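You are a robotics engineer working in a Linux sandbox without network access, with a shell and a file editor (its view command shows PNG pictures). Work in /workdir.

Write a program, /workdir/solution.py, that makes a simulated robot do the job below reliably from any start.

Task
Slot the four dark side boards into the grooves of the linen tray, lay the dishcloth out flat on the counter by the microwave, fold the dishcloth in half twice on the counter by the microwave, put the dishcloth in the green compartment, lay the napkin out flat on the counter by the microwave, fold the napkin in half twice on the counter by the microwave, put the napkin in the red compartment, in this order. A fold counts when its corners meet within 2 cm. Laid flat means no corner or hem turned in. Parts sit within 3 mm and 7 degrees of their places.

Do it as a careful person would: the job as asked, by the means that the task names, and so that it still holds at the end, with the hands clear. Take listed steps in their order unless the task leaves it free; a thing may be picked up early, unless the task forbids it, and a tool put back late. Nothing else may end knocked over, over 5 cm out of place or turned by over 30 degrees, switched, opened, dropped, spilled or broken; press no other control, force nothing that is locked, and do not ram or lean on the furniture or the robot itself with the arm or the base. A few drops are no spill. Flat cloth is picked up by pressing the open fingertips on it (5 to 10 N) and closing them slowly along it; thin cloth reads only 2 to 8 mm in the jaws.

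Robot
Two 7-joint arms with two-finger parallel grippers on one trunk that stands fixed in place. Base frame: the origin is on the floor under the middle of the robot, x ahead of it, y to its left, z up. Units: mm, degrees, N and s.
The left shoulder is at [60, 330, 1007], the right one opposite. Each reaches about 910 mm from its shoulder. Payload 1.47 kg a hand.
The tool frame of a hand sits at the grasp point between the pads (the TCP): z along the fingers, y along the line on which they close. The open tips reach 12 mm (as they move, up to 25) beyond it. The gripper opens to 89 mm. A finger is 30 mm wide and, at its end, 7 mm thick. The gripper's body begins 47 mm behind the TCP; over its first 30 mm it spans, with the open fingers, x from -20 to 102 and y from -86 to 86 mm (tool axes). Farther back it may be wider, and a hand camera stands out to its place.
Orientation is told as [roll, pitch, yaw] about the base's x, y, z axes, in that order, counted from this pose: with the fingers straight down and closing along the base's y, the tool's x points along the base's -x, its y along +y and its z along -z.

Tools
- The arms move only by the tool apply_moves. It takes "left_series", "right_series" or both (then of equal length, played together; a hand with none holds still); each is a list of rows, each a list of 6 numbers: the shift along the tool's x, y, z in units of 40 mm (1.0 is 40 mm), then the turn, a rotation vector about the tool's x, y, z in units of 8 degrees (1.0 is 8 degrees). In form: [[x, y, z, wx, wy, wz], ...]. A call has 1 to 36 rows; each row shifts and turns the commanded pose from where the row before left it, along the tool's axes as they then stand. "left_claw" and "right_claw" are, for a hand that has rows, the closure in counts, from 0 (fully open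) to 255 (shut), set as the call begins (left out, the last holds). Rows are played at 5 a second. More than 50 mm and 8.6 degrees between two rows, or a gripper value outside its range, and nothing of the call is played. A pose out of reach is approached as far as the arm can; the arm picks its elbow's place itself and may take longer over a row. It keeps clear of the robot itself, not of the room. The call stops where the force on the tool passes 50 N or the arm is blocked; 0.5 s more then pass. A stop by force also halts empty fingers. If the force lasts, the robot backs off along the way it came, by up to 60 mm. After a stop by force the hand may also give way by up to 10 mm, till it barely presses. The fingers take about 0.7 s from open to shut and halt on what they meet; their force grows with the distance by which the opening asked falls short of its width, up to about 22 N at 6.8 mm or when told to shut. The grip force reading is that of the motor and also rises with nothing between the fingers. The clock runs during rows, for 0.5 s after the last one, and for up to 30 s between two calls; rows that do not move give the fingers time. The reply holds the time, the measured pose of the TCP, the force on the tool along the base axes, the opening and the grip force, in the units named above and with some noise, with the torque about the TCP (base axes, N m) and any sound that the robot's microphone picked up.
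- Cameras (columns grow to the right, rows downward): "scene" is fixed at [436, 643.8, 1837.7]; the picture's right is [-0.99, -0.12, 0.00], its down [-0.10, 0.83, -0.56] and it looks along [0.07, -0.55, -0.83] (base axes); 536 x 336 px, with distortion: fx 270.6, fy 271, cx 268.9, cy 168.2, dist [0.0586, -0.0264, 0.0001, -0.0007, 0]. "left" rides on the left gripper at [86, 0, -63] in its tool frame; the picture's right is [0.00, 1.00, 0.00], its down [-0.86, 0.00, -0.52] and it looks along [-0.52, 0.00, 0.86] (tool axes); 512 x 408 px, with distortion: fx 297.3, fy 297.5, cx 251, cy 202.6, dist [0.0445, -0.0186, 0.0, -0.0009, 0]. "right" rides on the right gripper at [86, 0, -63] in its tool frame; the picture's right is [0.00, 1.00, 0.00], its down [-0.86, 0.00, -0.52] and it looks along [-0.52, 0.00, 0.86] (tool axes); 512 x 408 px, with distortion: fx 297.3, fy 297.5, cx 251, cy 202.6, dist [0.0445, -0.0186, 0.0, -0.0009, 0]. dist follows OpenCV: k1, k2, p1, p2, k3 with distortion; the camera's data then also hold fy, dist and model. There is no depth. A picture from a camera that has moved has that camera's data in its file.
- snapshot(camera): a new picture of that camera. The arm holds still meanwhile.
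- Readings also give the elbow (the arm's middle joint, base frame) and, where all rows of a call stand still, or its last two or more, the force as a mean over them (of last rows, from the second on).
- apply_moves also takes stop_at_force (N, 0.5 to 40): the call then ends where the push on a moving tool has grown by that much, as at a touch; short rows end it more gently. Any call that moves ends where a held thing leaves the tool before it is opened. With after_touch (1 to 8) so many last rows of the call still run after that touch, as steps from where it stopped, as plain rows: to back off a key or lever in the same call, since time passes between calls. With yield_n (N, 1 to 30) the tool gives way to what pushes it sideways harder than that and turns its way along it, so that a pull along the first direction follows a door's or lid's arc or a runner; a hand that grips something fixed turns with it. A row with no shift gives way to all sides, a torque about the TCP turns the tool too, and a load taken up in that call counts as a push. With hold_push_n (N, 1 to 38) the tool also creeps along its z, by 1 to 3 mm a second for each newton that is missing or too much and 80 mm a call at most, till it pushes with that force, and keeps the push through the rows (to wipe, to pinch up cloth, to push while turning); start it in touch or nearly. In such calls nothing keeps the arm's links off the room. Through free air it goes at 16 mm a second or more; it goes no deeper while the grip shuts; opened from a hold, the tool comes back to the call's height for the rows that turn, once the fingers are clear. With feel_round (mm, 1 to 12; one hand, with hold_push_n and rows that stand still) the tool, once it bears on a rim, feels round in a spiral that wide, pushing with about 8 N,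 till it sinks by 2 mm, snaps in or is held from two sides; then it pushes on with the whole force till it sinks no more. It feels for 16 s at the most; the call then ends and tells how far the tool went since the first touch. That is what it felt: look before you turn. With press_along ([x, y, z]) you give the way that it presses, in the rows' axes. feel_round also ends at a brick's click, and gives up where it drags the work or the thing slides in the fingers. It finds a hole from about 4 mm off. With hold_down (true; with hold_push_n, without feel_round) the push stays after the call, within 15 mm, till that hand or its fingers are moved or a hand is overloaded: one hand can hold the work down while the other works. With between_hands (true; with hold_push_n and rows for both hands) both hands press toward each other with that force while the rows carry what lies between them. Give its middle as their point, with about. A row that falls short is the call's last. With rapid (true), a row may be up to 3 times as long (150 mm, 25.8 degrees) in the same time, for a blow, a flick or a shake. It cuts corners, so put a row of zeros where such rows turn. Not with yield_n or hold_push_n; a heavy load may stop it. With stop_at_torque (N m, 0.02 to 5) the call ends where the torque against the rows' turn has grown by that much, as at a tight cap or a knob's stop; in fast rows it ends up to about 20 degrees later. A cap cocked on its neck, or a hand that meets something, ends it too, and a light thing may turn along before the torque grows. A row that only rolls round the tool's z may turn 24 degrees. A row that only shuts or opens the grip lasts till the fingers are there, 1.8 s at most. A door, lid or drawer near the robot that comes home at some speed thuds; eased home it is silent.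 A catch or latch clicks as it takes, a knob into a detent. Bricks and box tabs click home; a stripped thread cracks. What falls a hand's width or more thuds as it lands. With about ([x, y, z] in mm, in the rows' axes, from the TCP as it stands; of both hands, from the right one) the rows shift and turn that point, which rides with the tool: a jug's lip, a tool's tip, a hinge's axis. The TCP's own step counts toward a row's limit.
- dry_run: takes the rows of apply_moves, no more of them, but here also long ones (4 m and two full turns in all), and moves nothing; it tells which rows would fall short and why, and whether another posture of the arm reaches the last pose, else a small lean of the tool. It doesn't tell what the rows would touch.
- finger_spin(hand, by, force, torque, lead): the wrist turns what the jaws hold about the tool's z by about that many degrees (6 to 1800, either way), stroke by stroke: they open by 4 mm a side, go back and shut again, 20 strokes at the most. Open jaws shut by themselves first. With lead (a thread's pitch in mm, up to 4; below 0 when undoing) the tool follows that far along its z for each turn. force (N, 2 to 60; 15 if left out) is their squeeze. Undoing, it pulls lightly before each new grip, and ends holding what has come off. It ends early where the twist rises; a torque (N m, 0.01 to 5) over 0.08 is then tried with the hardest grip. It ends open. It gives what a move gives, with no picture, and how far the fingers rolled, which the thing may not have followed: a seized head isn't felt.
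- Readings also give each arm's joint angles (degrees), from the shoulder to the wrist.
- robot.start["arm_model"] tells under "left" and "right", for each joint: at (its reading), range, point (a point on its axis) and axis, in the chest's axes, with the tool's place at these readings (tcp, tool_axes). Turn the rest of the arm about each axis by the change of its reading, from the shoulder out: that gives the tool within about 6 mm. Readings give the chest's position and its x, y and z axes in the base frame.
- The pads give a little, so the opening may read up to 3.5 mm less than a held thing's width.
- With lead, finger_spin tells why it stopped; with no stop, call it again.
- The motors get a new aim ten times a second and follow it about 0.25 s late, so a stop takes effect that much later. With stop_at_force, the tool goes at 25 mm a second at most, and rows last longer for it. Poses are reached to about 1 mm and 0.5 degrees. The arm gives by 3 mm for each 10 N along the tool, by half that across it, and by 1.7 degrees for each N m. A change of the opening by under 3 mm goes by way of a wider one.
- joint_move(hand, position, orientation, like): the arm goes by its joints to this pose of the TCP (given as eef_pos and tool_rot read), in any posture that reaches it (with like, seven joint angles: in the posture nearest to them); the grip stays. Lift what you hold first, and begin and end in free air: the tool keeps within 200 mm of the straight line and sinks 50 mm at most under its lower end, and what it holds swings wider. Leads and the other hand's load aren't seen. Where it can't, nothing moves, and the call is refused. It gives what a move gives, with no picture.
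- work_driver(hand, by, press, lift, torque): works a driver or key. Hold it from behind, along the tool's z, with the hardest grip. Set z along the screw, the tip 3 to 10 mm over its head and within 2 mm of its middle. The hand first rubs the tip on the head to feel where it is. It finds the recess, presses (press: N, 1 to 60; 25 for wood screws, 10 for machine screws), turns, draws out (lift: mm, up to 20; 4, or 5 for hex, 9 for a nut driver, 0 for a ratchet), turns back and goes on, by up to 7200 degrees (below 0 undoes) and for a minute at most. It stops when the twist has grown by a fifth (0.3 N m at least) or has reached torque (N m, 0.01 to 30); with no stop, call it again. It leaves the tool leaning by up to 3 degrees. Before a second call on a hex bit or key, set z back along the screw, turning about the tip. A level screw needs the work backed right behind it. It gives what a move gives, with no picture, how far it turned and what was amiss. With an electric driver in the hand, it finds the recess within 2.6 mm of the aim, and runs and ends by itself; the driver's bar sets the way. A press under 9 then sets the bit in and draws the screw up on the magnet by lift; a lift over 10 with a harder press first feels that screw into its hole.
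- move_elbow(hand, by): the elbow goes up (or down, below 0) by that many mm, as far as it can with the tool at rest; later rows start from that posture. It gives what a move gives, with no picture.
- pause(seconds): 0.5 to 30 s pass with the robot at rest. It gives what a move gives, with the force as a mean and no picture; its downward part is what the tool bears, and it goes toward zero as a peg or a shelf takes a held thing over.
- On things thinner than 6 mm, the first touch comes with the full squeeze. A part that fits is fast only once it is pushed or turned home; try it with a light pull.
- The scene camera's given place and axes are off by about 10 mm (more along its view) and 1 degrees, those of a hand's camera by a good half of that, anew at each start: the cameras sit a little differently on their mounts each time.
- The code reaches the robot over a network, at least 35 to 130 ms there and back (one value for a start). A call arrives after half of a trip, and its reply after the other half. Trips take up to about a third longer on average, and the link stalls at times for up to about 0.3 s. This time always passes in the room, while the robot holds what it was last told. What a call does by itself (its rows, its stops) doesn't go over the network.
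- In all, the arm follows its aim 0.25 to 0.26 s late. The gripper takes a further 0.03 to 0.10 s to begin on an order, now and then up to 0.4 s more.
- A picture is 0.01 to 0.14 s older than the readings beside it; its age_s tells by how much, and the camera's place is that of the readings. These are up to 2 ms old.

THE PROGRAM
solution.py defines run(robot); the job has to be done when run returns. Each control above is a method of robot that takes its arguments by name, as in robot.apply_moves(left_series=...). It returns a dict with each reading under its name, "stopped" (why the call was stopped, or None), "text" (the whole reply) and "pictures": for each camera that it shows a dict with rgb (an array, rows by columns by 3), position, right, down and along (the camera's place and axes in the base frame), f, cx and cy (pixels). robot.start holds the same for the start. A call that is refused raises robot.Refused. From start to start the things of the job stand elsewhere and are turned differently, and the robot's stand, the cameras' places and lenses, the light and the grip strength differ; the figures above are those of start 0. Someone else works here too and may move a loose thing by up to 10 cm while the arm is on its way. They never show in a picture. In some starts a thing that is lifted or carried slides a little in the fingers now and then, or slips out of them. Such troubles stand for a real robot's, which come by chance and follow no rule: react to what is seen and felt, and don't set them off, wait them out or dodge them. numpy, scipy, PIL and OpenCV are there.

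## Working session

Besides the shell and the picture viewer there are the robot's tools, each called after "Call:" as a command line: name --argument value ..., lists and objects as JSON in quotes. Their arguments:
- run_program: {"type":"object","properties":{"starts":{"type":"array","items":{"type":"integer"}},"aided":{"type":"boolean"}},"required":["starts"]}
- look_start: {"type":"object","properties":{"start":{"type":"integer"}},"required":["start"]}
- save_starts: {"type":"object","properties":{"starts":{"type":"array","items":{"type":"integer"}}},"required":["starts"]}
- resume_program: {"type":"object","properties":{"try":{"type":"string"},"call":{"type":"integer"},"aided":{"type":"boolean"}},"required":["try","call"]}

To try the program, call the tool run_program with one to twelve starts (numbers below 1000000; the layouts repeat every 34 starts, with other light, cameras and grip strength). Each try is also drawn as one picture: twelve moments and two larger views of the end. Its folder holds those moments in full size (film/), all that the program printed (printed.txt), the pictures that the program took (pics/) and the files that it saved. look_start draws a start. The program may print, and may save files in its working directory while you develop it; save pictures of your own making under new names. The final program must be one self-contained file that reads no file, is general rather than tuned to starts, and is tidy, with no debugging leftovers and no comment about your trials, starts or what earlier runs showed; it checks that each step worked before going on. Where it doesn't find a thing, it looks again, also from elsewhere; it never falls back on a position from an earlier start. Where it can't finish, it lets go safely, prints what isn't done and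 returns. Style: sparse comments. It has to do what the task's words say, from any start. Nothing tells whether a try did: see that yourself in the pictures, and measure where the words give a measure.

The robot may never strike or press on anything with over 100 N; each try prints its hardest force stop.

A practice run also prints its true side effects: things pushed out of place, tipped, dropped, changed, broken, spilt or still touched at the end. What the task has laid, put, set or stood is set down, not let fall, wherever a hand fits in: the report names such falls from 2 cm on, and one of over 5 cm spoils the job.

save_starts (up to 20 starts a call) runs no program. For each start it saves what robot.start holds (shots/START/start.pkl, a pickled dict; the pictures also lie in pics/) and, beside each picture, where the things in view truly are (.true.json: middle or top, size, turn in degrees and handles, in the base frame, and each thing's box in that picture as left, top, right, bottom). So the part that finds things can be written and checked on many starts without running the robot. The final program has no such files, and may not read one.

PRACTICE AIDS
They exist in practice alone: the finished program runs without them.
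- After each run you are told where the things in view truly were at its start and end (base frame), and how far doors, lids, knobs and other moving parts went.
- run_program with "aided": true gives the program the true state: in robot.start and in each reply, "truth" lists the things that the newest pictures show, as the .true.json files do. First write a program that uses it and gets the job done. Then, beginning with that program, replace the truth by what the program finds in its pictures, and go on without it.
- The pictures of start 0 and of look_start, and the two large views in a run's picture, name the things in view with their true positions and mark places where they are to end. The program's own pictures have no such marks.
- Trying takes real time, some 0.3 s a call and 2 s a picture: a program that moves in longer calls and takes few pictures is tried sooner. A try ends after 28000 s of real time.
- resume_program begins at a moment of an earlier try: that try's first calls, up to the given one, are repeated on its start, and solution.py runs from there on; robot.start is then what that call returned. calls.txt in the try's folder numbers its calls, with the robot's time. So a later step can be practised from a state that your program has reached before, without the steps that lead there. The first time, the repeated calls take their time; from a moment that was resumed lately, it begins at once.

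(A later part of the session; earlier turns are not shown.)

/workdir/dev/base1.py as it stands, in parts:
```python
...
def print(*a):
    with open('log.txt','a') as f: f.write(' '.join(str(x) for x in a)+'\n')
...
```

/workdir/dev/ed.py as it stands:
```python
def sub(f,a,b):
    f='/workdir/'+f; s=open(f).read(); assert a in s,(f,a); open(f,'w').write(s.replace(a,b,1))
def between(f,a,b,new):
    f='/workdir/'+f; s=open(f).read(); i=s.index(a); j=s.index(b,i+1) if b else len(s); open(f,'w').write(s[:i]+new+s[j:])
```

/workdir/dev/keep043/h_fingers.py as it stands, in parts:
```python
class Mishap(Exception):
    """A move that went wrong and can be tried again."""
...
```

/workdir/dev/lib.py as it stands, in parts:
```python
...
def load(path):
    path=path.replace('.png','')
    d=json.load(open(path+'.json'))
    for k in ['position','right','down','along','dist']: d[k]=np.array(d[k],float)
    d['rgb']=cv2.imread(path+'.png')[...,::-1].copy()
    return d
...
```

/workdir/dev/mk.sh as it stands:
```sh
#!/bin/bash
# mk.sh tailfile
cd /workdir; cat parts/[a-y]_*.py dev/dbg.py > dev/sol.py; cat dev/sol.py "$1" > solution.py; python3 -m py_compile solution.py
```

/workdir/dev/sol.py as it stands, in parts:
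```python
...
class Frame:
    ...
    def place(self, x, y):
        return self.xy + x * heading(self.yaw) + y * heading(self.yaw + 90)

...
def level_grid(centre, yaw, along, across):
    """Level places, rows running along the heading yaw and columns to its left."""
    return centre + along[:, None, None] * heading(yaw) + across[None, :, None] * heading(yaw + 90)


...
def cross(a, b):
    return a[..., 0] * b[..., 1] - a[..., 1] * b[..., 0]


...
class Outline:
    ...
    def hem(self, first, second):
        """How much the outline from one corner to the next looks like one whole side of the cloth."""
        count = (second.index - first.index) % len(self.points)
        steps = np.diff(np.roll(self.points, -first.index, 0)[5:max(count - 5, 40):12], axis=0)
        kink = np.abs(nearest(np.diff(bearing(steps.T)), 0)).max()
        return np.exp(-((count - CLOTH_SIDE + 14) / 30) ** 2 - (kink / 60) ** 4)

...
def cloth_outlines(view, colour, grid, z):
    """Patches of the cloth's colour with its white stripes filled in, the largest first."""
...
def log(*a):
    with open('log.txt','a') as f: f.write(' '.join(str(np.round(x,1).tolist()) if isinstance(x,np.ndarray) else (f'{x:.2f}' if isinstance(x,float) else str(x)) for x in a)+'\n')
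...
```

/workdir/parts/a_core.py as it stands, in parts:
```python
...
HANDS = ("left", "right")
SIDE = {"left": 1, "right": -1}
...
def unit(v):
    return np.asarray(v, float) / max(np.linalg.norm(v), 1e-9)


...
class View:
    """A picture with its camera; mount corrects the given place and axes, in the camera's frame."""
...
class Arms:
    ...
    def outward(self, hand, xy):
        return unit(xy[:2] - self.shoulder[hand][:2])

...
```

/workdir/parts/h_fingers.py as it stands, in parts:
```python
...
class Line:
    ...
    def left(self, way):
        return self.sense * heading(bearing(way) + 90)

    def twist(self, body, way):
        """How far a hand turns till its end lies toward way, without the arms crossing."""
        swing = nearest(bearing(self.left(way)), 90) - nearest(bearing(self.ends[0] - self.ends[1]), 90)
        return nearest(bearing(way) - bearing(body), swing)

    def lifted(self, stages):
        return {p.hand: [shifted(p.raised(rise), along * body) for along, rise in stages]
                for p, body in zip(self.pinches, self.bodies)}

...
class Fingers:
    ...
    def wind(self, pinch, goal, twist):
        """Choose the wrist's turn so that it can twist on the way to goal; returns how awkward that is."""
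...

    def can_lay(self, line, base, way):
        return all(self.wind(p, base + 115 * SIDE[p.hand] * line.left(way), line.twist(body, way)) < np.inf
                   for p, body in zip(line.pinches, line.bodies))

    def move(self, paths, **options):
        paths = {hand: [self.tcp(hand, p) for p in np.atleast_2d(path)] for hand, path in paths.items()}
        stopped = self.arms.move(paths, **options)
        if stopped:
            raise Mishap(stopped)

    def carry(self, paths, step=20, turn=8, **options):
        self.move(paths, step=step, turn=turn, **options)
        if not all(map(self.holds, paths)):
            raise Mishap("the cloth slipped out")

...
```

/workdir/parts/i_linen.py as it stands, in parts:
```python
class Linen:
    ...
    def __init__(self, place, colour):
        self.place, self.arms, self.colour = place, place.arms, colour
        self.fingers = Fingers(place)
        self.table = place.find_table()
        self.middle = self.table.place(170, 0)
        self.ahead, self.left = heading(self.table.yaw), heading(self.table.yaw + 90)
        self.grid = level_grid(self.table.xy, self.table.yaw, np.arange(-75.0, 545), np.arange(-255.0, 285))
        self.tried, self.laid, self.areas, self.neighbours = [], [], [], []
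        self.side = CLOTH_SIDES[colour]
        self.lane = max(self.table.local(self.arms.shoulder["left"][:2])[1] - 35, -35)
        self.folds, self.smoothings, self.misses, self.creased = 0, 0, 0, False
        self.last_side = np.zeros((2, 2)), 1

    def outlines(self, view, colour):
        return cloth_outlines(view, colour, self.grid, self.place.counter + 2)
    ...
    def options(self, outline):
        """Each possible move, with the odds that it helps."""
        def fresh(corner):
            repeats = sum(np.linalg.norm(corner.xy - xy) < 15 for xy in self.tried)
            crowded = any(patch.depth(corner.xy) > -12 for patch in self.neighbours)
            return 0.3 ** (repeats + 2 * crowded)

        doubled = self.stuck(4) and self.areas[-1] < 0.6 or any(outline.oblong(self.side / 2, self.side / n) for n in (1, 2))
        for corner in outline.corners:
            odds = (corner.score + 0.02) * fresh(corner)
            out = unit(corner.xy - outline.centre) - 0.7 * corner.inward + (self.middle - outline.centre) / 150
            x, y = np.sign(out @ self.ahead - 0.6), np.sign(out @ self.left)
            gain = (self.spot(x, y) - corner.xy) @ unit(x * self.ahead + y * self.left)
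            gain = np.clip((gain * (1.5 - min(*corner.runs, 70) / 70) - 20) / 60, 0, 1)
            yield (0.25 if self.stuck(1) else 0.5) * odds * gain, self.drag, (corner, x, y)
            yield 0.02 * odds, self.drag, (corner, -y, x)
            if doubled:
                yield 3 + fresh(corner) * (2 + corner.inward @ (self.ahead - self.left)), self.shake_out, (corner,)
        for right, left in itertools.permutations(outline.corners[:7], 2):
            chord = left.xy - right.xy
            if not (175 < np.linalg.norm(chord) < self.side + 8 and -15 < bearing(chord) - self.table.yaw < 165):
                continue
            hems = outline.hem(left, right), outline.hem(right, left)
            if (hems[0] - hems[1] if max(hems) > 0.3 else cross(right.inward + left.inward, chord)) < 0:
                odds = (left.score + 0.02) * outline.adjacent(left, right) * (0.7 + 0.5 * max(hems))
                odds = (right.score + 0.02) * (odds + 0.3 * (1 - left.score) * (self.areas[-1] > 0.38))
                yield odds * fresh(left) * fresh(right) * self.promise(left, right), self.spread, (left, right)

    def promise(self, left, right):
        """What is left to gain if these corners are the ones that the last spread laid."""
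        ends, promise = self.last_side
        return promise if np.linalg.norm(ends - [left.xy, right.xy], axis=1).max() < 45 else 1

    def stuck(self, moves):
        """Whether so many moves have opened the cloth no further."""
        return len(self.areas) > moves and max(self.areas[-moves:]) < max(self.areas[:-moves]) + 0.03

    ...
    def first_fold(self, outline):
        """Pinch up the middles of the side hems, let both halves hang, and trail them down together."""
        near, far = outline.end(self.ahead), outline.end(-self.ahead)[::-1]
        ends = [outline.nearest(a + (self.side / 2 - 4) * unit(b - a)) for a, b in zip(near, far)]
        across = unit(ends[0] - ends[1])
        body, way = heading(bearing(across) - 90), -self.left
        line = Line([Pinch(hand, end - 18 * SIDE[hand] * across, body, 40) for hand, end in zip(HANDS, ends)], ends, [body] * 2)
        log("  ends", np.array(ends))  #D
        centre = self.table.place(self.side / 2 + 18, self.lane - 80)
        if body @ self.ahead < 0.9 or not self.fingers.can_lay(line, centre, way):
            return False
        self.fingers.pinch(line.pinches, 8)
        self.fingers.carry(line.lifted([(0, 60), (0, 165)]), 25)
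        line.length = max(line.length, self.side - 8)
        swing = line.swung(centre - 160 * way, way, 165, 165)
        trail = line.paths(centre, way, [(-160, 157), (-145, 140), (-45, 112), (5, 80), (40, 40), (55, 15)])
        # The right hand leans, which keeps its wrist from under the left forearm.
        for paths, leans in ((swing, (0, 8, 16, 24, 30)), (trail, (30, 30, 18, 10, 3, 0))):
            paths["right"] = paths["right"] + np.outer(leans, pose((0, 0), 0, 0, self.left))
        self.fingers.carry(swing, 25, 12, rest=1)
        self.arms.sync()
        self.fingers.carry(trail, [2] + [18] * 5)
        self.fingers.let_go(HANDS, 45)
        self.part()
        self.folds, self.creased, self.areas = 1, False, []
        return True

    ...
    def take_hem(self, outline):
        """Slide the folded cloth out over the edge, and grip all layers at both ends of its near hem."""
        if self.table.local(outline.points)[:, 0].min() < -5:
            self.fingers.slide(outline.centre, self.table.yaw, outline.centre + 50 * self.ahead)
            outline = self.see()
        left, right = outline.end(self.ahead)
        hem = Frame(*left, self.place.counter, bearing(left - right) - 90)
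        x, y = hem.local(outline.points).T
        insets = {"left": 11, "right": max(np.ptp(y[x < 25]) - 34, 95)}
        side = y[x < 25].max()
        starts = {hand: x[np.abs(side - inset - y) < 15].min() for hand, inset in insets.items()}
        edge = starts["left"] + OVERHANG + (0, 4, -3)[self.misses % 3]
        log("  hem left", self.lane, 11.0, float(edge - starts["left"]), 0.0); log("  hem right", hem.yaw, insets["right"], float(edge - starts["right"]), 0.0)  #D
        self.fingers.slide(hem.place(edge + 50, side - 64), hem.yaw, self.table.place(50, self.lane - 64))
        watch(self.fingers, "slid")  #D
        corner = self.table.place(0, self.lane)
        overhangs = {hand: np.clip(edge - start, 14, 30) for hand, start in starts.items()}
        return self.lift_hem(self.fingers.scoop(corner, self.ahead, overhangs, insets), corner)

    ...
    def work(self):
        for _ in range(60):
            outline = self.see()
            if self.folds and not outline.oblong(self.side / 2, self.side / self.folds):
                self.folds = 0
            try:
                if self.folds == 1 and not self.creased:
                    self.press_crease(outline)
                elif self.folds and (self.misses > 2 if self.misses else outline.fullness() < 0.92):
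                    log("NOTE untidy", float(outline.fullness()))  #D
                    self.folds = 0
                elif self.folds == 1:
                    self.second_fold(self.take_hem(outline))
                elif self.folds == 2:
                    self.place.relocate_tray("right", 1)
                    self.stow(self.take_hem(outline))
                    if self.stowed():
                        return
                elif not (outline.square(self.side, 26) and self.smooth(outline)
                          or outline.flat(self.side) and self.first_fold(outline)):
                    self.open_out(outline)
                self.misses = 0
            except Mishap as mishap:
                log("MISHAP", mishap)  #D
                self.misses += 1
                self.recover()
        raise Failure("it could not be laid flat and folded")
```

View /workdir/dev/v.png

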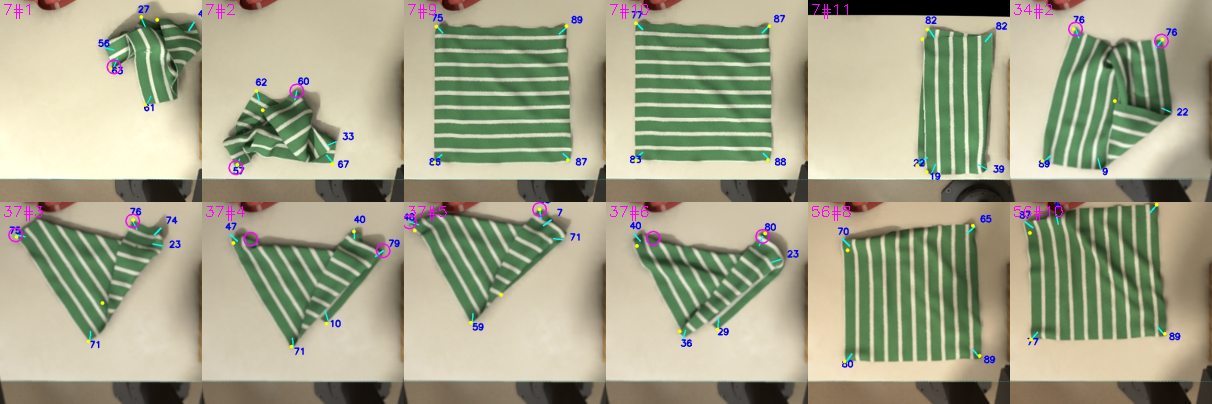

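```bash
cd /workdir && cat > dev/f2.py <<'P'
import sys,glob,re,ast,numpy as np
rows=[]
for r in sys.argv[1].split(','):
  for d in sorted(glob.glob(f'/workdir/runs/{r}_start*')):
    st=0
    for l in open(d+'/log.txt'):
        m=re.search(r'(\[\[.*?\]\])',l)
        if l.startswith('see#') and m:
            D=np.array(ast.literal_eval(m.group(1)))
            if st==3:
                nr,fr,fl,nl=[np.argmax(C[:,:2]@w) for w in((-1,-1),(1,-1),(1,1),(-1,1))]
                f=lambda a,b,p:(np.linalg.norm(C[a,:2]-C[b,:2]),(p-(C[a,:2]+C[b,:2])/2)@(C[b,:2]-C[a,:2])/np.linalg.norm(C[a,:2]-C[b,:2]))
                rows.append((d[-11:].replace('_start','/'),*(D[nr]-D[fr])[:2],W['r'],L,*f(nr,fr,P['r']),*(D[nl]-D[fl])[:2],W['l'],*f(nl,fl,P['l'])))
            C=D; st=0
        elif l.startswith('  ends'): st=1; W={}; P={}
        elif l.startswith('shut') and st:
            q=ast.literal_eval(re.search(r'\[.*?\]',l).group()); W[l[5]]=float(l.split(' w ')[1].split()[0]); P[l[5]]=np.array(q[:2])+24*np.radians(q[4:]); L=q[5]; st+=1
for x in rows:
    if max(abs(x[1]),abs(x[2]-7),abs(x[7]),abs(x[8]-7))>8 or max(x[3],x[9])>3.6: print('%s R d(%d,%d) w%.1f lean%d len%d off%d | L d(%d,%d) w%.1f len%d off%d'%x)
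print(len(rows))
P
python3 dev/f2.py 053,054,056,063; grep "  do " runs/063_start37/log.txt | head -8; for d in runs/054_start* runs/056_start*; do grep -B1 -A3 "\] 0.20 " $d/log.txt | grep "do drag\|do spread" | head -1 | tr '\n' ' '; grep -A8 "\] 0.20 " $d/log.txt | grep "^see" | sed -n 2p | awk '{print $(NF-1)}'; done 2>/dev/null | sort | awk '{print $3,$4,$5,$6,$7,$8}' | tr '\n' ';'
```

```text
053/26 R d(8,6) w1.9 lean5 len295 off-1 | L d(21,19) w2.0 len276 off11
053/48 R d(-10,9) w1.8 lean0 len287 off3 | L d(1,6) w2.1 len290 off0
/053/7 R d(-13,10) w2.3 lean22 len279 off6 | L d(-10,10) w2.5 len290 off-2
/054/2 R d(-5,-13) w3.3 lean5 len285 off-7 | L d(-13,8) w2.6 len280 off-1
054/22 R d(13,6) w2.7 lean0 len284 off-4 | L d(5,10) w2.3 len287 off0
054/34 R d(-10,18) w1.9 lean0 len278 off6 | L d(3,5) w2.1 len290 off0
054/35 R d(-10,8) w2.3 lean0 len291 off1 | L d(2,4) w2.0 len290 off0
054/48 R d(7,-1) w2.8 lean0 len282 off0 | L d(7,30) w2.1 len273 off9
054/56 R d(4,-5) w2.3 lean0 len275 off0 | L d(1,14) w2.8 len282 off0
056/72 R d(-9,7) w1.9 lean5 len292 off2 | L d(-9,-1) w1.9 len284 off-3
056/73 R d(-10,8) w1.8 lean1 len285 off1 | L d(-2,11) w2.1 len292 off-1
056/76 R d(4,15) w3.2 lean21 len282 off-4 | L d(11,8) w2.5 len284 off0
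056/77 R d(1,19) w2.7 lean6 len281 off0 | L d(10,11) w2.6 len275 off2
056/82 R d(-4,2) w2.4 lean0 len290 off-1 | L d(-8,23) w1.9 len289 off0
056/84 R d(-5,-7) w2.9 lean0 len283 off-4 | L d(-7,4) w2.6 len280 off-5
056/98 R d(4,-6) w5.1 lean1 len282 off-7 | L d(-3,8) w2.4 len283 off-1
063/15 R d(8,-8) w2.5 lean0 len280 off1 | L d(3,9) w2.1 len280 off4
/063/2 R d(8,-3) w2.2 lean0 len278 off-4 | L d(3,7) w2.8 len282 off2
063/26 R d(9,3) w2.4 lean0 len280 off-1 | L d(2,10) w2.7 len281 off0
063/34 R d(-4,3) w3.0 lean0 len284 off-2 | L d(-9,6) w2.5 len284 off-4
/063/7 R d(-14,-20) w4.2 lean19 len279 off-2 | L d(-20,10) w2.8 len286 off-1
58
  do drag 0.33 [[648.0, 287.0], -1.0, 1.0]
  do spread 0.21 [[476.0, 477.0], [590.0, 324.0]]
  do spread 0.42 [[716.0, 492.0], [747.0, 248.0]]
  do spread 0.27 [[707.0, 423.0], [686.0, 148.0]]
  do spread 0.30 [[743.0, 513.0], [771.0, 242.0]]
  do spread 0.29 [[710.0, 427.0], [715.0, 199.0]]
  do shake_out 6.34 [[562.0, 381.0]]
  do drag 0.28 [[700.0, 245.0], 1.0, -1.0]
0.47 [[702.0, 241.0], -1.0, -1.0] 0.28;0.47 [[752.0, 290.0], -1.0, -1.0] 0.27;0.47 [[752.0, 290.0], -1.0, -1.0] 0.28;0.47 [[752.0, 290.0], -1.0, -1.0] 0.28;0.47 [[752.0, 291.0], -1.0, -1.0] 0.27;0.47 [[752.0, 390.0], -1.0, -1.0] 0.28;0.47 [[753.0, 290.0], -1.0, -1.0] 0.28;0.47 [[753.0, 390.0], -1.0, -1.0] 0.27;0.47 [[803.0, 341.0], -1.0, -1.0] 0.26;0.48 [[700.0, 240.0], -1.0, -1.0] 0.28;0.48 [[701.0, 341.0], -1.0, -1.0] 0.28;0.48 [[703.0, 340.0], -1.0, -1.0] 0.28;0.48 [[703.0, 340.0], -1.0, -1.0] 0.28;0.48 [[751.0, 290.0], -1.0, -1.0] 0.28;0.48 [[753.0, 288.0], -1.0, -1.0] 0.28;0.48 [[753.0, 290.0], -1.0, -1.0] 0.28;0.48 [[753.0, 291.0], -1.0, -1.0] 0.28;0.48 [[802.0, 339.0], -1.0, -1.0] 0.21;0.48 [[802.0, 340.0], -1.0, -1.0] 0.21;
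```

```bash
cd /workdir && grep -h "SHORT" runs/063_start39/log.txt | cut -c1-150; python3 - <<'P'
import sys; sys.path.insert(0,'dev')
from ed import *
f='parts/i_linen.py'
sub(f,'''            odds = (corner.score + 0.02) * fresh(corner)
''','''            odds = (corner.score + 0.02) * fresh(corner)
            if self.areas[-1] < 0.33 and not self.laid:
                odds *= (np.linalg.norm(corner.xy - outline.centre) / 110) ** 2
''')
sub(f,'''np.linalg.norm(ends - [left.xy, right.xy], axis=1).max() < 45 else 1''','''np.linalg.norm(ends - [left.xy, right.xy], axis=1).max() < (100 if self.stuck(1) else 45) else 1''')
sub(f,'''        self.fingers.carry(line.lifted([(0, 60), (0, 165)]), 25)
''','''        if max(map(self.arms.width, HANDS)) > self.thickest:
            self.thickest += 1
            raise Mishap("a hem is bunched in the fingers")
        self.fingers.carry(line.lifted([(0, 60), (0, 165)]), 25)
''')
sub(f,'''        self.last_side = np.zeros((2, 2)), 1
''','''        self.last_side = np.zeros((2, 2)), 1
        self.thickest = 3.6
''')
sub(f,'(0, 4, -3)[self.misses % 3]','(0, 0, 3, -3)[self.misses % 4]')
sub(f,'self.misses > 2 if','self.misses > 4 if')
sub(f,'hem.place(edge + 50, side - 64), hem.yaw, self.table.place(50, self.lane - 64)','hem.place(edge + 8, side - 62), hem.yaw, self.table.place(8, self.lane - 62)')
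sub(f,'self.table.place(self.side / 2 + 18, self.lane - 80)','self.table.place(self.side / 2 + 18, self.lane - 75)')
f='parts/h_fingers.py'
between(f,'    def can_lay(','    def move(','''    def can_lay(self, line, base, way):
        for p, other in itertools.permutations(line.pinches):
            arm, gap = self.arms.outward(p.hand, p.xy), other.xy - p.xy
            if gap @ arm < 0 and SIDE[p.hand] * cross(gap, arm) < 65:
                return False
        return all(self.wind(p, base + 115 * SIDE[p.hand] * line.left(way), line.twist(body, way)) < np.inf
                   for p, body in zip(line.pinches, line.bodies))

''')
P
cat > /tmp/h.py <<'P'
import sys,glob,re,ast,pickle,numpy as np
sys.path.insert(0,'/workdir'); import solution as S
out=[]
for d in sorted(glob.glob('/workdir/runs/0[56][34569]_start*')):
    try: L=open(d+'/log.txt').read().split('\n')
    except: continue
    for a,b in zip(L,L[1:]):
        if a.startswith('shut l') and b.startswith('shut r'):
            p,q=[np.array(ast.literal_eval(re.search(r'\[.*?\]',x).group())[:2]) for x in(a,b)]
            for s,p_,q_ in((1,p,q),(-1,q,p)):
                arm=S.unit(p_-[60,330*s]); g=q_-p_
                if g@arm<0: out.append((round(s*S.cross(g,arm)),s))
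print(sorted(out)[:12])
for d in sorted(glob.glob('/workdir/runs/063_start*')):
    k=pickle.load(open(d+'/k001.pkl','rb')); T=k['tray']; g=S.level_grid(T['xy'],T['yaw'],np.arange(-75.,545),np.arange(-255.,285))
    for col in('green','red'):
        o=S.cloth_outlines(S.View(k['picture'],k['mount']),col,g,T['z']+2)[0]
        if col=='green' or d.endswith('7'): print([((c.xy-T['xy']).astype(int).tolist(),round(float((c.score+.02)*(np.linalg.norm(c.xy-o.centre)/110)**2),2)) for c in o.corners[:4]])
P
dev/mk.sh dev/t_all.py; cd /tmp && python3 /tmp/h.py; cat /workdir/dev/t_all.py
```

```text
SHORT [361.0, 376.0, 1225.0, 180.0, 0.0, 0.0] l t 161.40 rt 551 [609.4, 203.3, 944.4, 91.7, -2.0, -0.2] F [-0.5, -0.2, 0.4] w 2.40 9.30 q [47, 26, -42
SHORT [357.0, 255.0, 1225.0, -180.0, 11.0, 22.0] r t 161.40 rt 551 [476.6, 169.0, 937.8, -264.1, 2.7, 0.3] F [-0.6, 1.0, 0.6] w 8.50 28.40 q [24, 44, 
[(-58, 1), (-12, 1), (-12, 1), (-11, 1), (-4, 1), (-4, 1), (5, 1), (7, 1), (8, 1), (14, 1), (23, 1), (28, 1)]
[([236, -33], 0.48), ([158, -102], 0.56), ([275, -13], 0.53), ([329, -199], 0.43)]
[([235, -33], 0.5), ([157, -101], 0.58), ([274, -13], 0.5), ([328, -199], 0.4)]
[([235, -32], 0.45), ([157, -100], 0.56), ([274, -13], 0.55), ([328, -197], 0.42)]
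[([234, -32], 0.48), ([156, -101], 0.57), ([274, -13], 0.54), ([327, -198], 0.37)]
[([157, -101], 0.55), ([235, -33], 0.43), ([274, -13], 0.54), ([328, -198], 0.42)]
[([158, -102], 0.55), ([236, -34], 0.42), ([274, -15], 0.51), ([327, -199], 0.38)]
[([236, -31], 0.46), ([157, -99], 0.53), ([274, -11], 0.48), ([328, -196], 0.38)]
[([391, 22], 0.71), ([442, 218], 0.71), ([408, 215], 0.14), ([444, 69], 0.01)]
[([157, -101], 0.56), ([235, -33], 0.44), ([273, -13], 0.49), ([328, -199], 0.38)]
[([155, -100], 0.61), ([234, -32], 0.47), ([272, -13], 0.54), ([326, -198], 0.41)]
[([236, -32], 0.46), ([157, -101], 0.51), ([274, -13], 0.51), ([327, -198], 0.4)]
[([158, -101], 0.56), ([236, -33], 0.44), ([327, -199], 0.41), ([274, -13], 0.46)]
[([391, 20], 0.68), ([438, 221], 0.48), ([409, 215], 0.16), ([441, 68], 0.01)]
[([234, -32], 0.47), ([156, -100], 0.58), ([274, -13], 0.59), ([328, -199], 0.39)]
[([391, 20], 0.72), ([443, 218], 0.74), ([408, 214], 0.19), ([443, 66], 0.01)]
def trial(robot):
    w=Workplace(robot); a=w.arms; w.survey()
    _pickle.dump((a.mount,vars(w.tray)),open('cal.pkl','wb')); j=Joiner(w)
    try: j.work()
    except Failure as f: log('FAIL boards',f); j.recover()
    say(a,'right','BOARDS')
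    for colour in ('green','red'):
        c=Linen(w,colour); see=c.see
        def see2():
            if a.reading['clock']>900: raise Failure('time')
            return see()
        c.see=see2; c.work(); final(c)
```

```bash
cd /workdir && wc -l parts/*.py && cat parts/h_fingers.py
```

```text
  264 parts/a_core.py
  102 parts/b_tray.py
   60 parts/c_boardsee.py
  170 parts/d_clothsee.py
   15 parts/e_counter.py
  113 parts/f_survey.py
  195 parts/g_boards.py
  261 parts/h_fingers.py
  365 parts/i_linen.py
   21 parts/z_run.py
 1566 total


def shortening(gape):
    """How far the fingertips draw back as they open."""
    return 0.00236 * np.maximum(gape - 16, 0) ** 2


class Pinch:
    """A hand's hold on cloth: where the pads meet, the way they close, and how far the hand follows meanwhile."""

    def __init__(self, hand, xy, way, gape, sweep=0.0, floor=0.0):
        self.hand, self.xy, self.way, self.gape, self.sweep, self.floor = hand, xy, way, gape, sweep, floor
        self.yaw = None

    @classmethod
    def of_hem(cls, hand, tip, way, across):
        """Beside the point tip; way is square to the hem and across runs along it."""
        return cls(hand, tip + BITE * way + 9 * across, way, BITE + 11, BITE / 2 + 5)

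    def raised(self, rise):
        return pose(self.xy, self.floor + rise, self.yaw)


class Line:
    """A line of the cloth that both hands hold; at each of its ends, the cloth lies toward that end's body."""

    def __init__(self, pinches, ends, bodies):
        self.pinches, self.ends, self.bodies = pinches, ends, bodies
        self.length = np.linalg.norm(ends[0] - ends[1])
        self.sense = np.sign(cross(bodies[0] + bodies[1], ends[0] - ends[1]))

    def left(self, way):
        return self.sense * heading(bearing(way) + 90)

    def twist(self, body, way):
        """How far a hand turns till its end lies toward way, without the arms crossing."""
        swing = nearest(bearing(self.left(way)), 90) - nearest(bearing(self.ends[0] - self.ends[1]), 90)
        return nearest(bearing(way) - bearing(body), swing)

    def lifted(self, stages):
        return {p.hand: [shifted(p.raised(rise), along * body) for along, rise in stages]
                for p, body in zip(self.pinches, self.bodies)}

    def swung(self, base, way, low, high):
        """Waypoints that turn the line about its middle on the way to base, so that it stays taut."""
        start, end = self.lifted([(0, low)]), self.paths(base, way, [(0, high)])
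        chords = [(p["left"][0] - p["right"][0])[:2] for p in (start, end)]
        paths = {hand: np.linspace(start[hand][0], end[hand][0], 5) for hand in HANDS}
        turned = heading(np.linspace(*(nearest(bearing(chord), 90) for chord in chords), 5)).T
        bulge = turned * np.linspace(*np.linalg.norm(chords, axis=1), 5)[:, None] - np.linspace(*chords, 5)
        for hand in HANDS:
            paths[hand][:, :2] += SIDE[hand] * bulge / 2
        return paths

    def paths(self, base, way, stages):
        """Waypoints for stages, each the hands' distance from base toward way and their rise."""
        paths = {}
        for p, end, body in zip(self.pinches, self.ends, self.bodies):
            twist = self.twist(body, way)
            aside = (self.length / 2 - abs(cross(body, p.xy - end))) * SIDE[p.hand] * self.left(way)
            paths[p.hand] = [pose(base + (along + (p.xy - end) @ body) * way + aside, rise, p.yaw + twist) for along, rise in stages]
        return paths


class Clamp:
    """Both hands' flat hold on the ends of a hem: for each, how deep it is and how far from the left end."""

    YAWS, CANTS, LEAN = {"left": 90, "right": -270}, {"left": 50, "right": 0}, 32

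    def __init__(self, depths, insets):
        self.depths, self.insets = depths, insets

    @classmethod
    def tips(cls, hand, xy, rise, way, lean, cant=0, gape=0):
        """The pads' plane leans toward way, the wrist is canted to the left in it, and the lower pad's corner is at xy."""
        square = pose(xy, rise, bearing(way) + cls.YAWS[hand], lean * way)
        frame = axes(square) @ Rotation.from_euler("y", cls.CANTS[hand] + cant, degrees=True).as_matrix()
        middle = square[:3] + frame @ [15, -gape / 2, shortening(gape)]
        return pose_of(middle - [0, 0, 15 * abs(frame[2, 0])], frame, square[3])

    def paths(self, corner, way, stages):
        """Waypoints for stages, each a shift toward way, a rise and a lean."""
        left = heading(bearing(way) + 90)
        return {hand: [self.tips(hand, corner + (self.depths[hand] + along) * way - self.insets[hand] * left, rise, way, lean)
                       for along, rise, lean in stages] for hand in HANDS}


class Fingers:
    """Works on cloth with poses that give the fingertips' place and their rise over the counter."""

    HULL = np.array([(x, y * share, z) for share in (-1, -0.5, 0, 0.5, 1) for x, y, z in
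                     [(-20, 80, -47), (20, 80, -47), (-20, 80, -77), (20, 80, -77), (60, 25, -47), (102, 25, -47),
                      (105, 25, -77), (-40, 40, -105), (-42, 42, -140), (-45, 45, -180), (-15, 40, 0), (15, 40, 0)]])

    def __init__(self, place):
        self.place, self.arms = place, place.arms

    def tcp(self, hand, tips, way=None):
        p = upright = shifted(tips, z=self.place.counter + TIP)
        for _ in range(3):
            p = np.r_[upright[:4], self.arms.reaching(hand, np.r_[p[:4], tips[4:]], way, 60)[4:]]
            frame = axes(p)
            p = shifted(p, -TIP * frame[:2, 2], 15 * abs(frame[2, 0]) - TIP * (1 + frame[2, 2]))
        return p

    def straddling(self, pinch):
        """The open fingertips' pose, level on both sides of the hem; None if the hand can't get there."""
        hand, tray = pinch.hand, self.place.tray
        tips = shifted(pinch.raised(0), -pinch.sweep * pinch.way)
        p = self.tcp(hand, tips, heading(nearest(pinch.yaw, bearing(self.arms.outward(hand, tips)), 180)))
        hull = p[:3] + self.HULL[self.HULL[:, 2] <= -pinch.floor] @ axes(p).T
        room = hull[:, 2] - self.place.counter - BOARD_TOP * (np.abs(tray.local(hull[:, :2])) < TRAY_HALF + 6).all(1)
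        return np.r_[tips[:4], p[4:]] if room.min() > 6 and self.arms.span(hand, p) < ARM_SPAN + 3 else None

    def wind(self, pinch, goal, twist):
        """Choose the wrist's turn so that it can twist on the way to goal; returns how awkward that is."""
        strains, square = {}, bearing(pinch.way)
        for skew, turns in itertools.product((0, 20, -20), np.arange(-630, 631, 180)):
            pinch.way, pinch.yaw = heading(square + skew), square + skew + turns
            ends = SIDE[pinch.hand] * np.array([pinch.yaw + turn - bearing(self.arms.outward(pinch.hand, xy))
                                                for turn, xy in ((0, pinch.xy), (twist, goal))])
            start = self.straddling(pinch) if np.abs(ends - 180).max() < 168 else None
            strains[skew, turns] = (np.inf if start is None else
                                    abs(ends.mean() - 205) + 8 * np.linalg.norm(start[4:]) + 7 * abs(skew))
        skew, turns = min(strains, key=strains.get)
        pinch.way, pinch.yaw = heading(square + skew), square + skew + turns
        return strains[skew, turns]

    def easiest(self, pinches, goal, twist):
        strains = [self.wind(pinch, goal, twist) for pinch in pinches]
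        return pinches[np.argmin(strains)] if min(strains) < np.inf else None

    def can_lay(self, line, base, way):
        for p, other in itertools.permutations(line.pinches):
            arm, gap = self.arms.outward(p.hand, p.xy), other.xy - p.xy
            if gap @ arm < 0 and SIDE[p.hand] * cross(gap, arm) < 65:
                return False
        return all(self.wind(p, base + 115 * SIDE[p.hand] * line.left(way), line.twist(body, way)) < np.inf
                   for p, body in zip(line.pinches, line.bodies))

    def move(self, paths, **options):
        paths = {hand: [self.tcp(hand, p) for p in np.atleast_2d(path)] for hand, path in paths.items()}
        stopped = self.arms.move(paths, **options)
        if stopped:
            raise Mishap(stopped)

    def carry(self, paths, step=20, turn=8, **options):
        self.move(paths, step=step, turn=turn, **options)
        if not all(map(self.holds, paths)):
            raise Mishap("the cloth slipped out")

    def pinch(self, pinches, press=10):
        """Press both fingertips down, and sweep the cloth up to the inner one with the outer one."""
        arms = self.arms
        for p in pinches:
            outer = p.xy - (p.sweep + p.gape / 2) * p.way
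            p.xy = p.xy + p.way * next((d for d in range(30) if self.place.inland(outer + d * p.way) > 4), 0)
        starts = {p.hand: self.straddling(p) for p in pinches}
        if any(p is None for p in starts.values()):
            raise Mishap("out of reach")
        gapes = np.linspace(pinches[0].gape, 0, 5)
        shortened = shortening(gapes)
        self.move({hand: [shifted(p, z=110), shifted(p, z=25)] for hand, p in starts.items()},
                  step=[90, 35], grip=gapes[0], rest=1)
        arms.sync(starts)
        self.move({hand: shifted(p, z=-shortened[0] - 2) for hand, p in starts.items()}, step=8)
        for gape, growth in zip(gapes[1:], -np.diff(shortened)):
            for _ in range(6 if gape == gapes[1] else 2 if gape > 20 else 0):
                tilts = {p.hand: 1.2 * self.rocks(p) for p in pinches}
                if not any(tilts.values()) and min(arms.force(hand)[2] for hand in starts) > 0.65 * press:
                    break
                arms.move({p.hand: self.bearing_down(p, press, 0, tilts[p.hand]) for p in pinches})
            arms.move({p.hand: shifted(self.bearing_down(p, press, p.sweep / 5, 0), z=growth) for p in pinches}, grip=gape)
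        for hand in starts: say(arms, hand, "shut")  #D
        if not all(map(self.holds, starts)):
            raise Mishap("the pinch came up empty")

    def rocks(self, pinch):
        """Whether the inner fingertip bears nearly all of the push."""
        arms, hand = self.arms, pinch.hand
        force = arms.force(hand)
        moment = 1000 * np.array(arms.reading[hand + "_moment"]) - np.cross(TIP * axes(arms.aim[hand])[:, 2], force)
        return force[2] > 3 and cross(moment, pinch.way) > 0.22 * force[2] * (arms.width(hand) + 7)

    def bearing_down(self, pinch, press, sweep, tilt):
        """The hand's next pose: nearer to the wanted push, and with the outer fingertip tilted down."""
        aim = self.arms.aim[pinch.hand]
        rise = (0.25 if sweep else 0.5) * (self.arms.force(pinch.hand)[2] - press) - 0.2 * tilt
        place = aim[:3] + np.r_[(sweep - np.radians(tilt) * TIP) * pinch.way, rise]
        return pose_of(place, lean_matrix(tilt * pinch.way) @ axes(aim), aim[3])

    def slide(self, xy, yaw, goal):
        """Press both left fingertips on folded cloth, and move it whole to the goal, square with the counter."""
        arms = self.arms
        tips = pose(xy, -shortening(OPEN), yaw + 180)
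        self.move({"left": [shifted(tips, z=z) for z in (80, 22)]}, step=[80, 30], grip=OPEN, rest=1)
        arms.sync(["left"])
        self.move({"left": shifted(tips, z=1)}, step=7, rest=1)
        end = arms.measured("left")[:2] + goal - xy
        pressing = shifted(arms.aim["left"], z=0.6 * (arms.force("left")[2] - 4))
        arms.move({"left": [pressing, pressing + pose(goal - xy, 0, self.place.table.yaw - yaw)]}, step=8, turn=2, rest=1)
        arms.move({"left": shifted(arms.aim["left"], end - arms.measured("left")[:2])})
        say(arms, "left", "slid %s" % (arms.measured("left")[:2] - end).round(1))  #D
        arms.move({"left": [shifted(arms.aim["left"], z=z) for z in (15, 90)]}, step=[8, 40])

    def scoop(self, corner, way, overhangs, insets):
        """Get a finger under each end of a hem that overhangs the counter's edge, turn the hem up, and shut on it."""
        left, lean = heading(bearing(way) + 90), Clamp.LEAN

        def go(gape, lefts, rights, **options):
            """A stage is a shift ahead and aside, a rise, a lean and an added cant."""
            self.move({hand: [Clamp.tips(hand, corner + ahead * way + (aside * SIDE[hand] - insets[hand]) * left,
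                                         rise, way, *tilts, gape) for ahead, aside, rise, *tilts in stages]
                       for hand, stages in zip(HANDS, (lefts, rights))}, grip=gape, **options)

        def arc(slope, back=0, up=0, aside=0):
            """The right stage at which the hem's end, at that slope, rests on the lower pad."""
            depth = overhangs["right"] - 4 + (90 - lean - slope) / 11
            ahead, rise = overhangs["right"] * heading(180 - slope) + depth * heading(lean - 90)
            return ahead - back, aside, rise + up, lean, 0

        go(80, [(0, 110, 170, 10, -5), (0, 80, 70, 25, 7), (-12, 50, 0, 66, 7)],
           [arc(0, 0, 170, 50), arc(0, 10, 80), arc(0, 10, 35)], step=[70, 45, 30], turn=16, rest=1)
        self.arms.sync()
        go(80, [(-2.5, 38, -27, 66, 7), (-2.5, 0, -27, 66, 7)], [arc(-30, 18, 5), arc(-30, 3, 3)], step=[17, 14])
        watch(self, "under")  #D
        go(80, [(-2.5, 0, -16, 66, 7), (-4.5, 0, -9, 66, 7), (-5, 0, -4, 66, 7), (-3, 0, -3, 63, 7), (-2, 0, 1, 50, 7)],
           [arc(slope, 2) for slope in (-14, 2, 18, 34, 50)], step=7, turn=10)
        watch(self, "raised")  #D
        for gape in (50, 28, 12, 0):
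            go(gape, [(-2, 0, 2, 40, 0)], [arc(90 - lean)], step=8, turn=10)
        watch(self, "shut")  #D
        return Clamp({"left": overhangs["left"] - 3, "right": overhangs["right"] - 4}, insets)

    def tauten(self, line, base, way, stage, longest):
        """Part the hands until the line between them is taut."""
        line.length = longest
        goals = {hand: self.tcp(hand, path[0]) for hand, path in line.paths(base, way, [stage]).items()}
        self.arms.move(goals, step=1.6, stop_at_force=2.5)
        line.length -= sum(SIDE[hand] * (goals[hand] - self.arms.aim[hand])[:2] @ line.left(way) for hand in HANDS)
        log("  taut", float(line.length), [self.arms.width(h) for h in HANDS], [self.arms.force(h).round().tolist() for h in HANDS])  #D

    def splay(self, corner, out):
        """Hold the cloth down with one left fingertip, and open the other outward over its corner."""
        arms = self.arms
        tips = pose(corner - 66 * out, 0, nearest(bearing(out) + 90, 190, 180), 2.5 * out)
        self.move({"left": [shifted(tips, z=rise) for rise in (70, 16)]}, step=[70, 20], grip=8, rest=1)
        arms.sync(["left"])
        self.move({"left": tips}, step=8)
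        for gape in range(19, 75, 11):
            rise = 0.25 * (arms.force("left")[2] - 8) + shortening(gape - 11) - shortening(gape)
            arms.move({"left": shifted(arms.aim["left"], 5.5 * out, rise)}, grip=gape)
        arms.move({"left": shifted(arms.aim["left"], z=75)}, step=30)

    def holds(self, hand):
        return 1 < self.arms.width(hand) < 25

    def let_go(self, hands, opening=OPEN):
        arms = self.arms
        arms.grip(hands, opening, rest=1)
        arms.move({hand: [shifted(arms.aim[hand], z=z) for z in (30, 110)] for hand in hands}, step=[15, 45])
```

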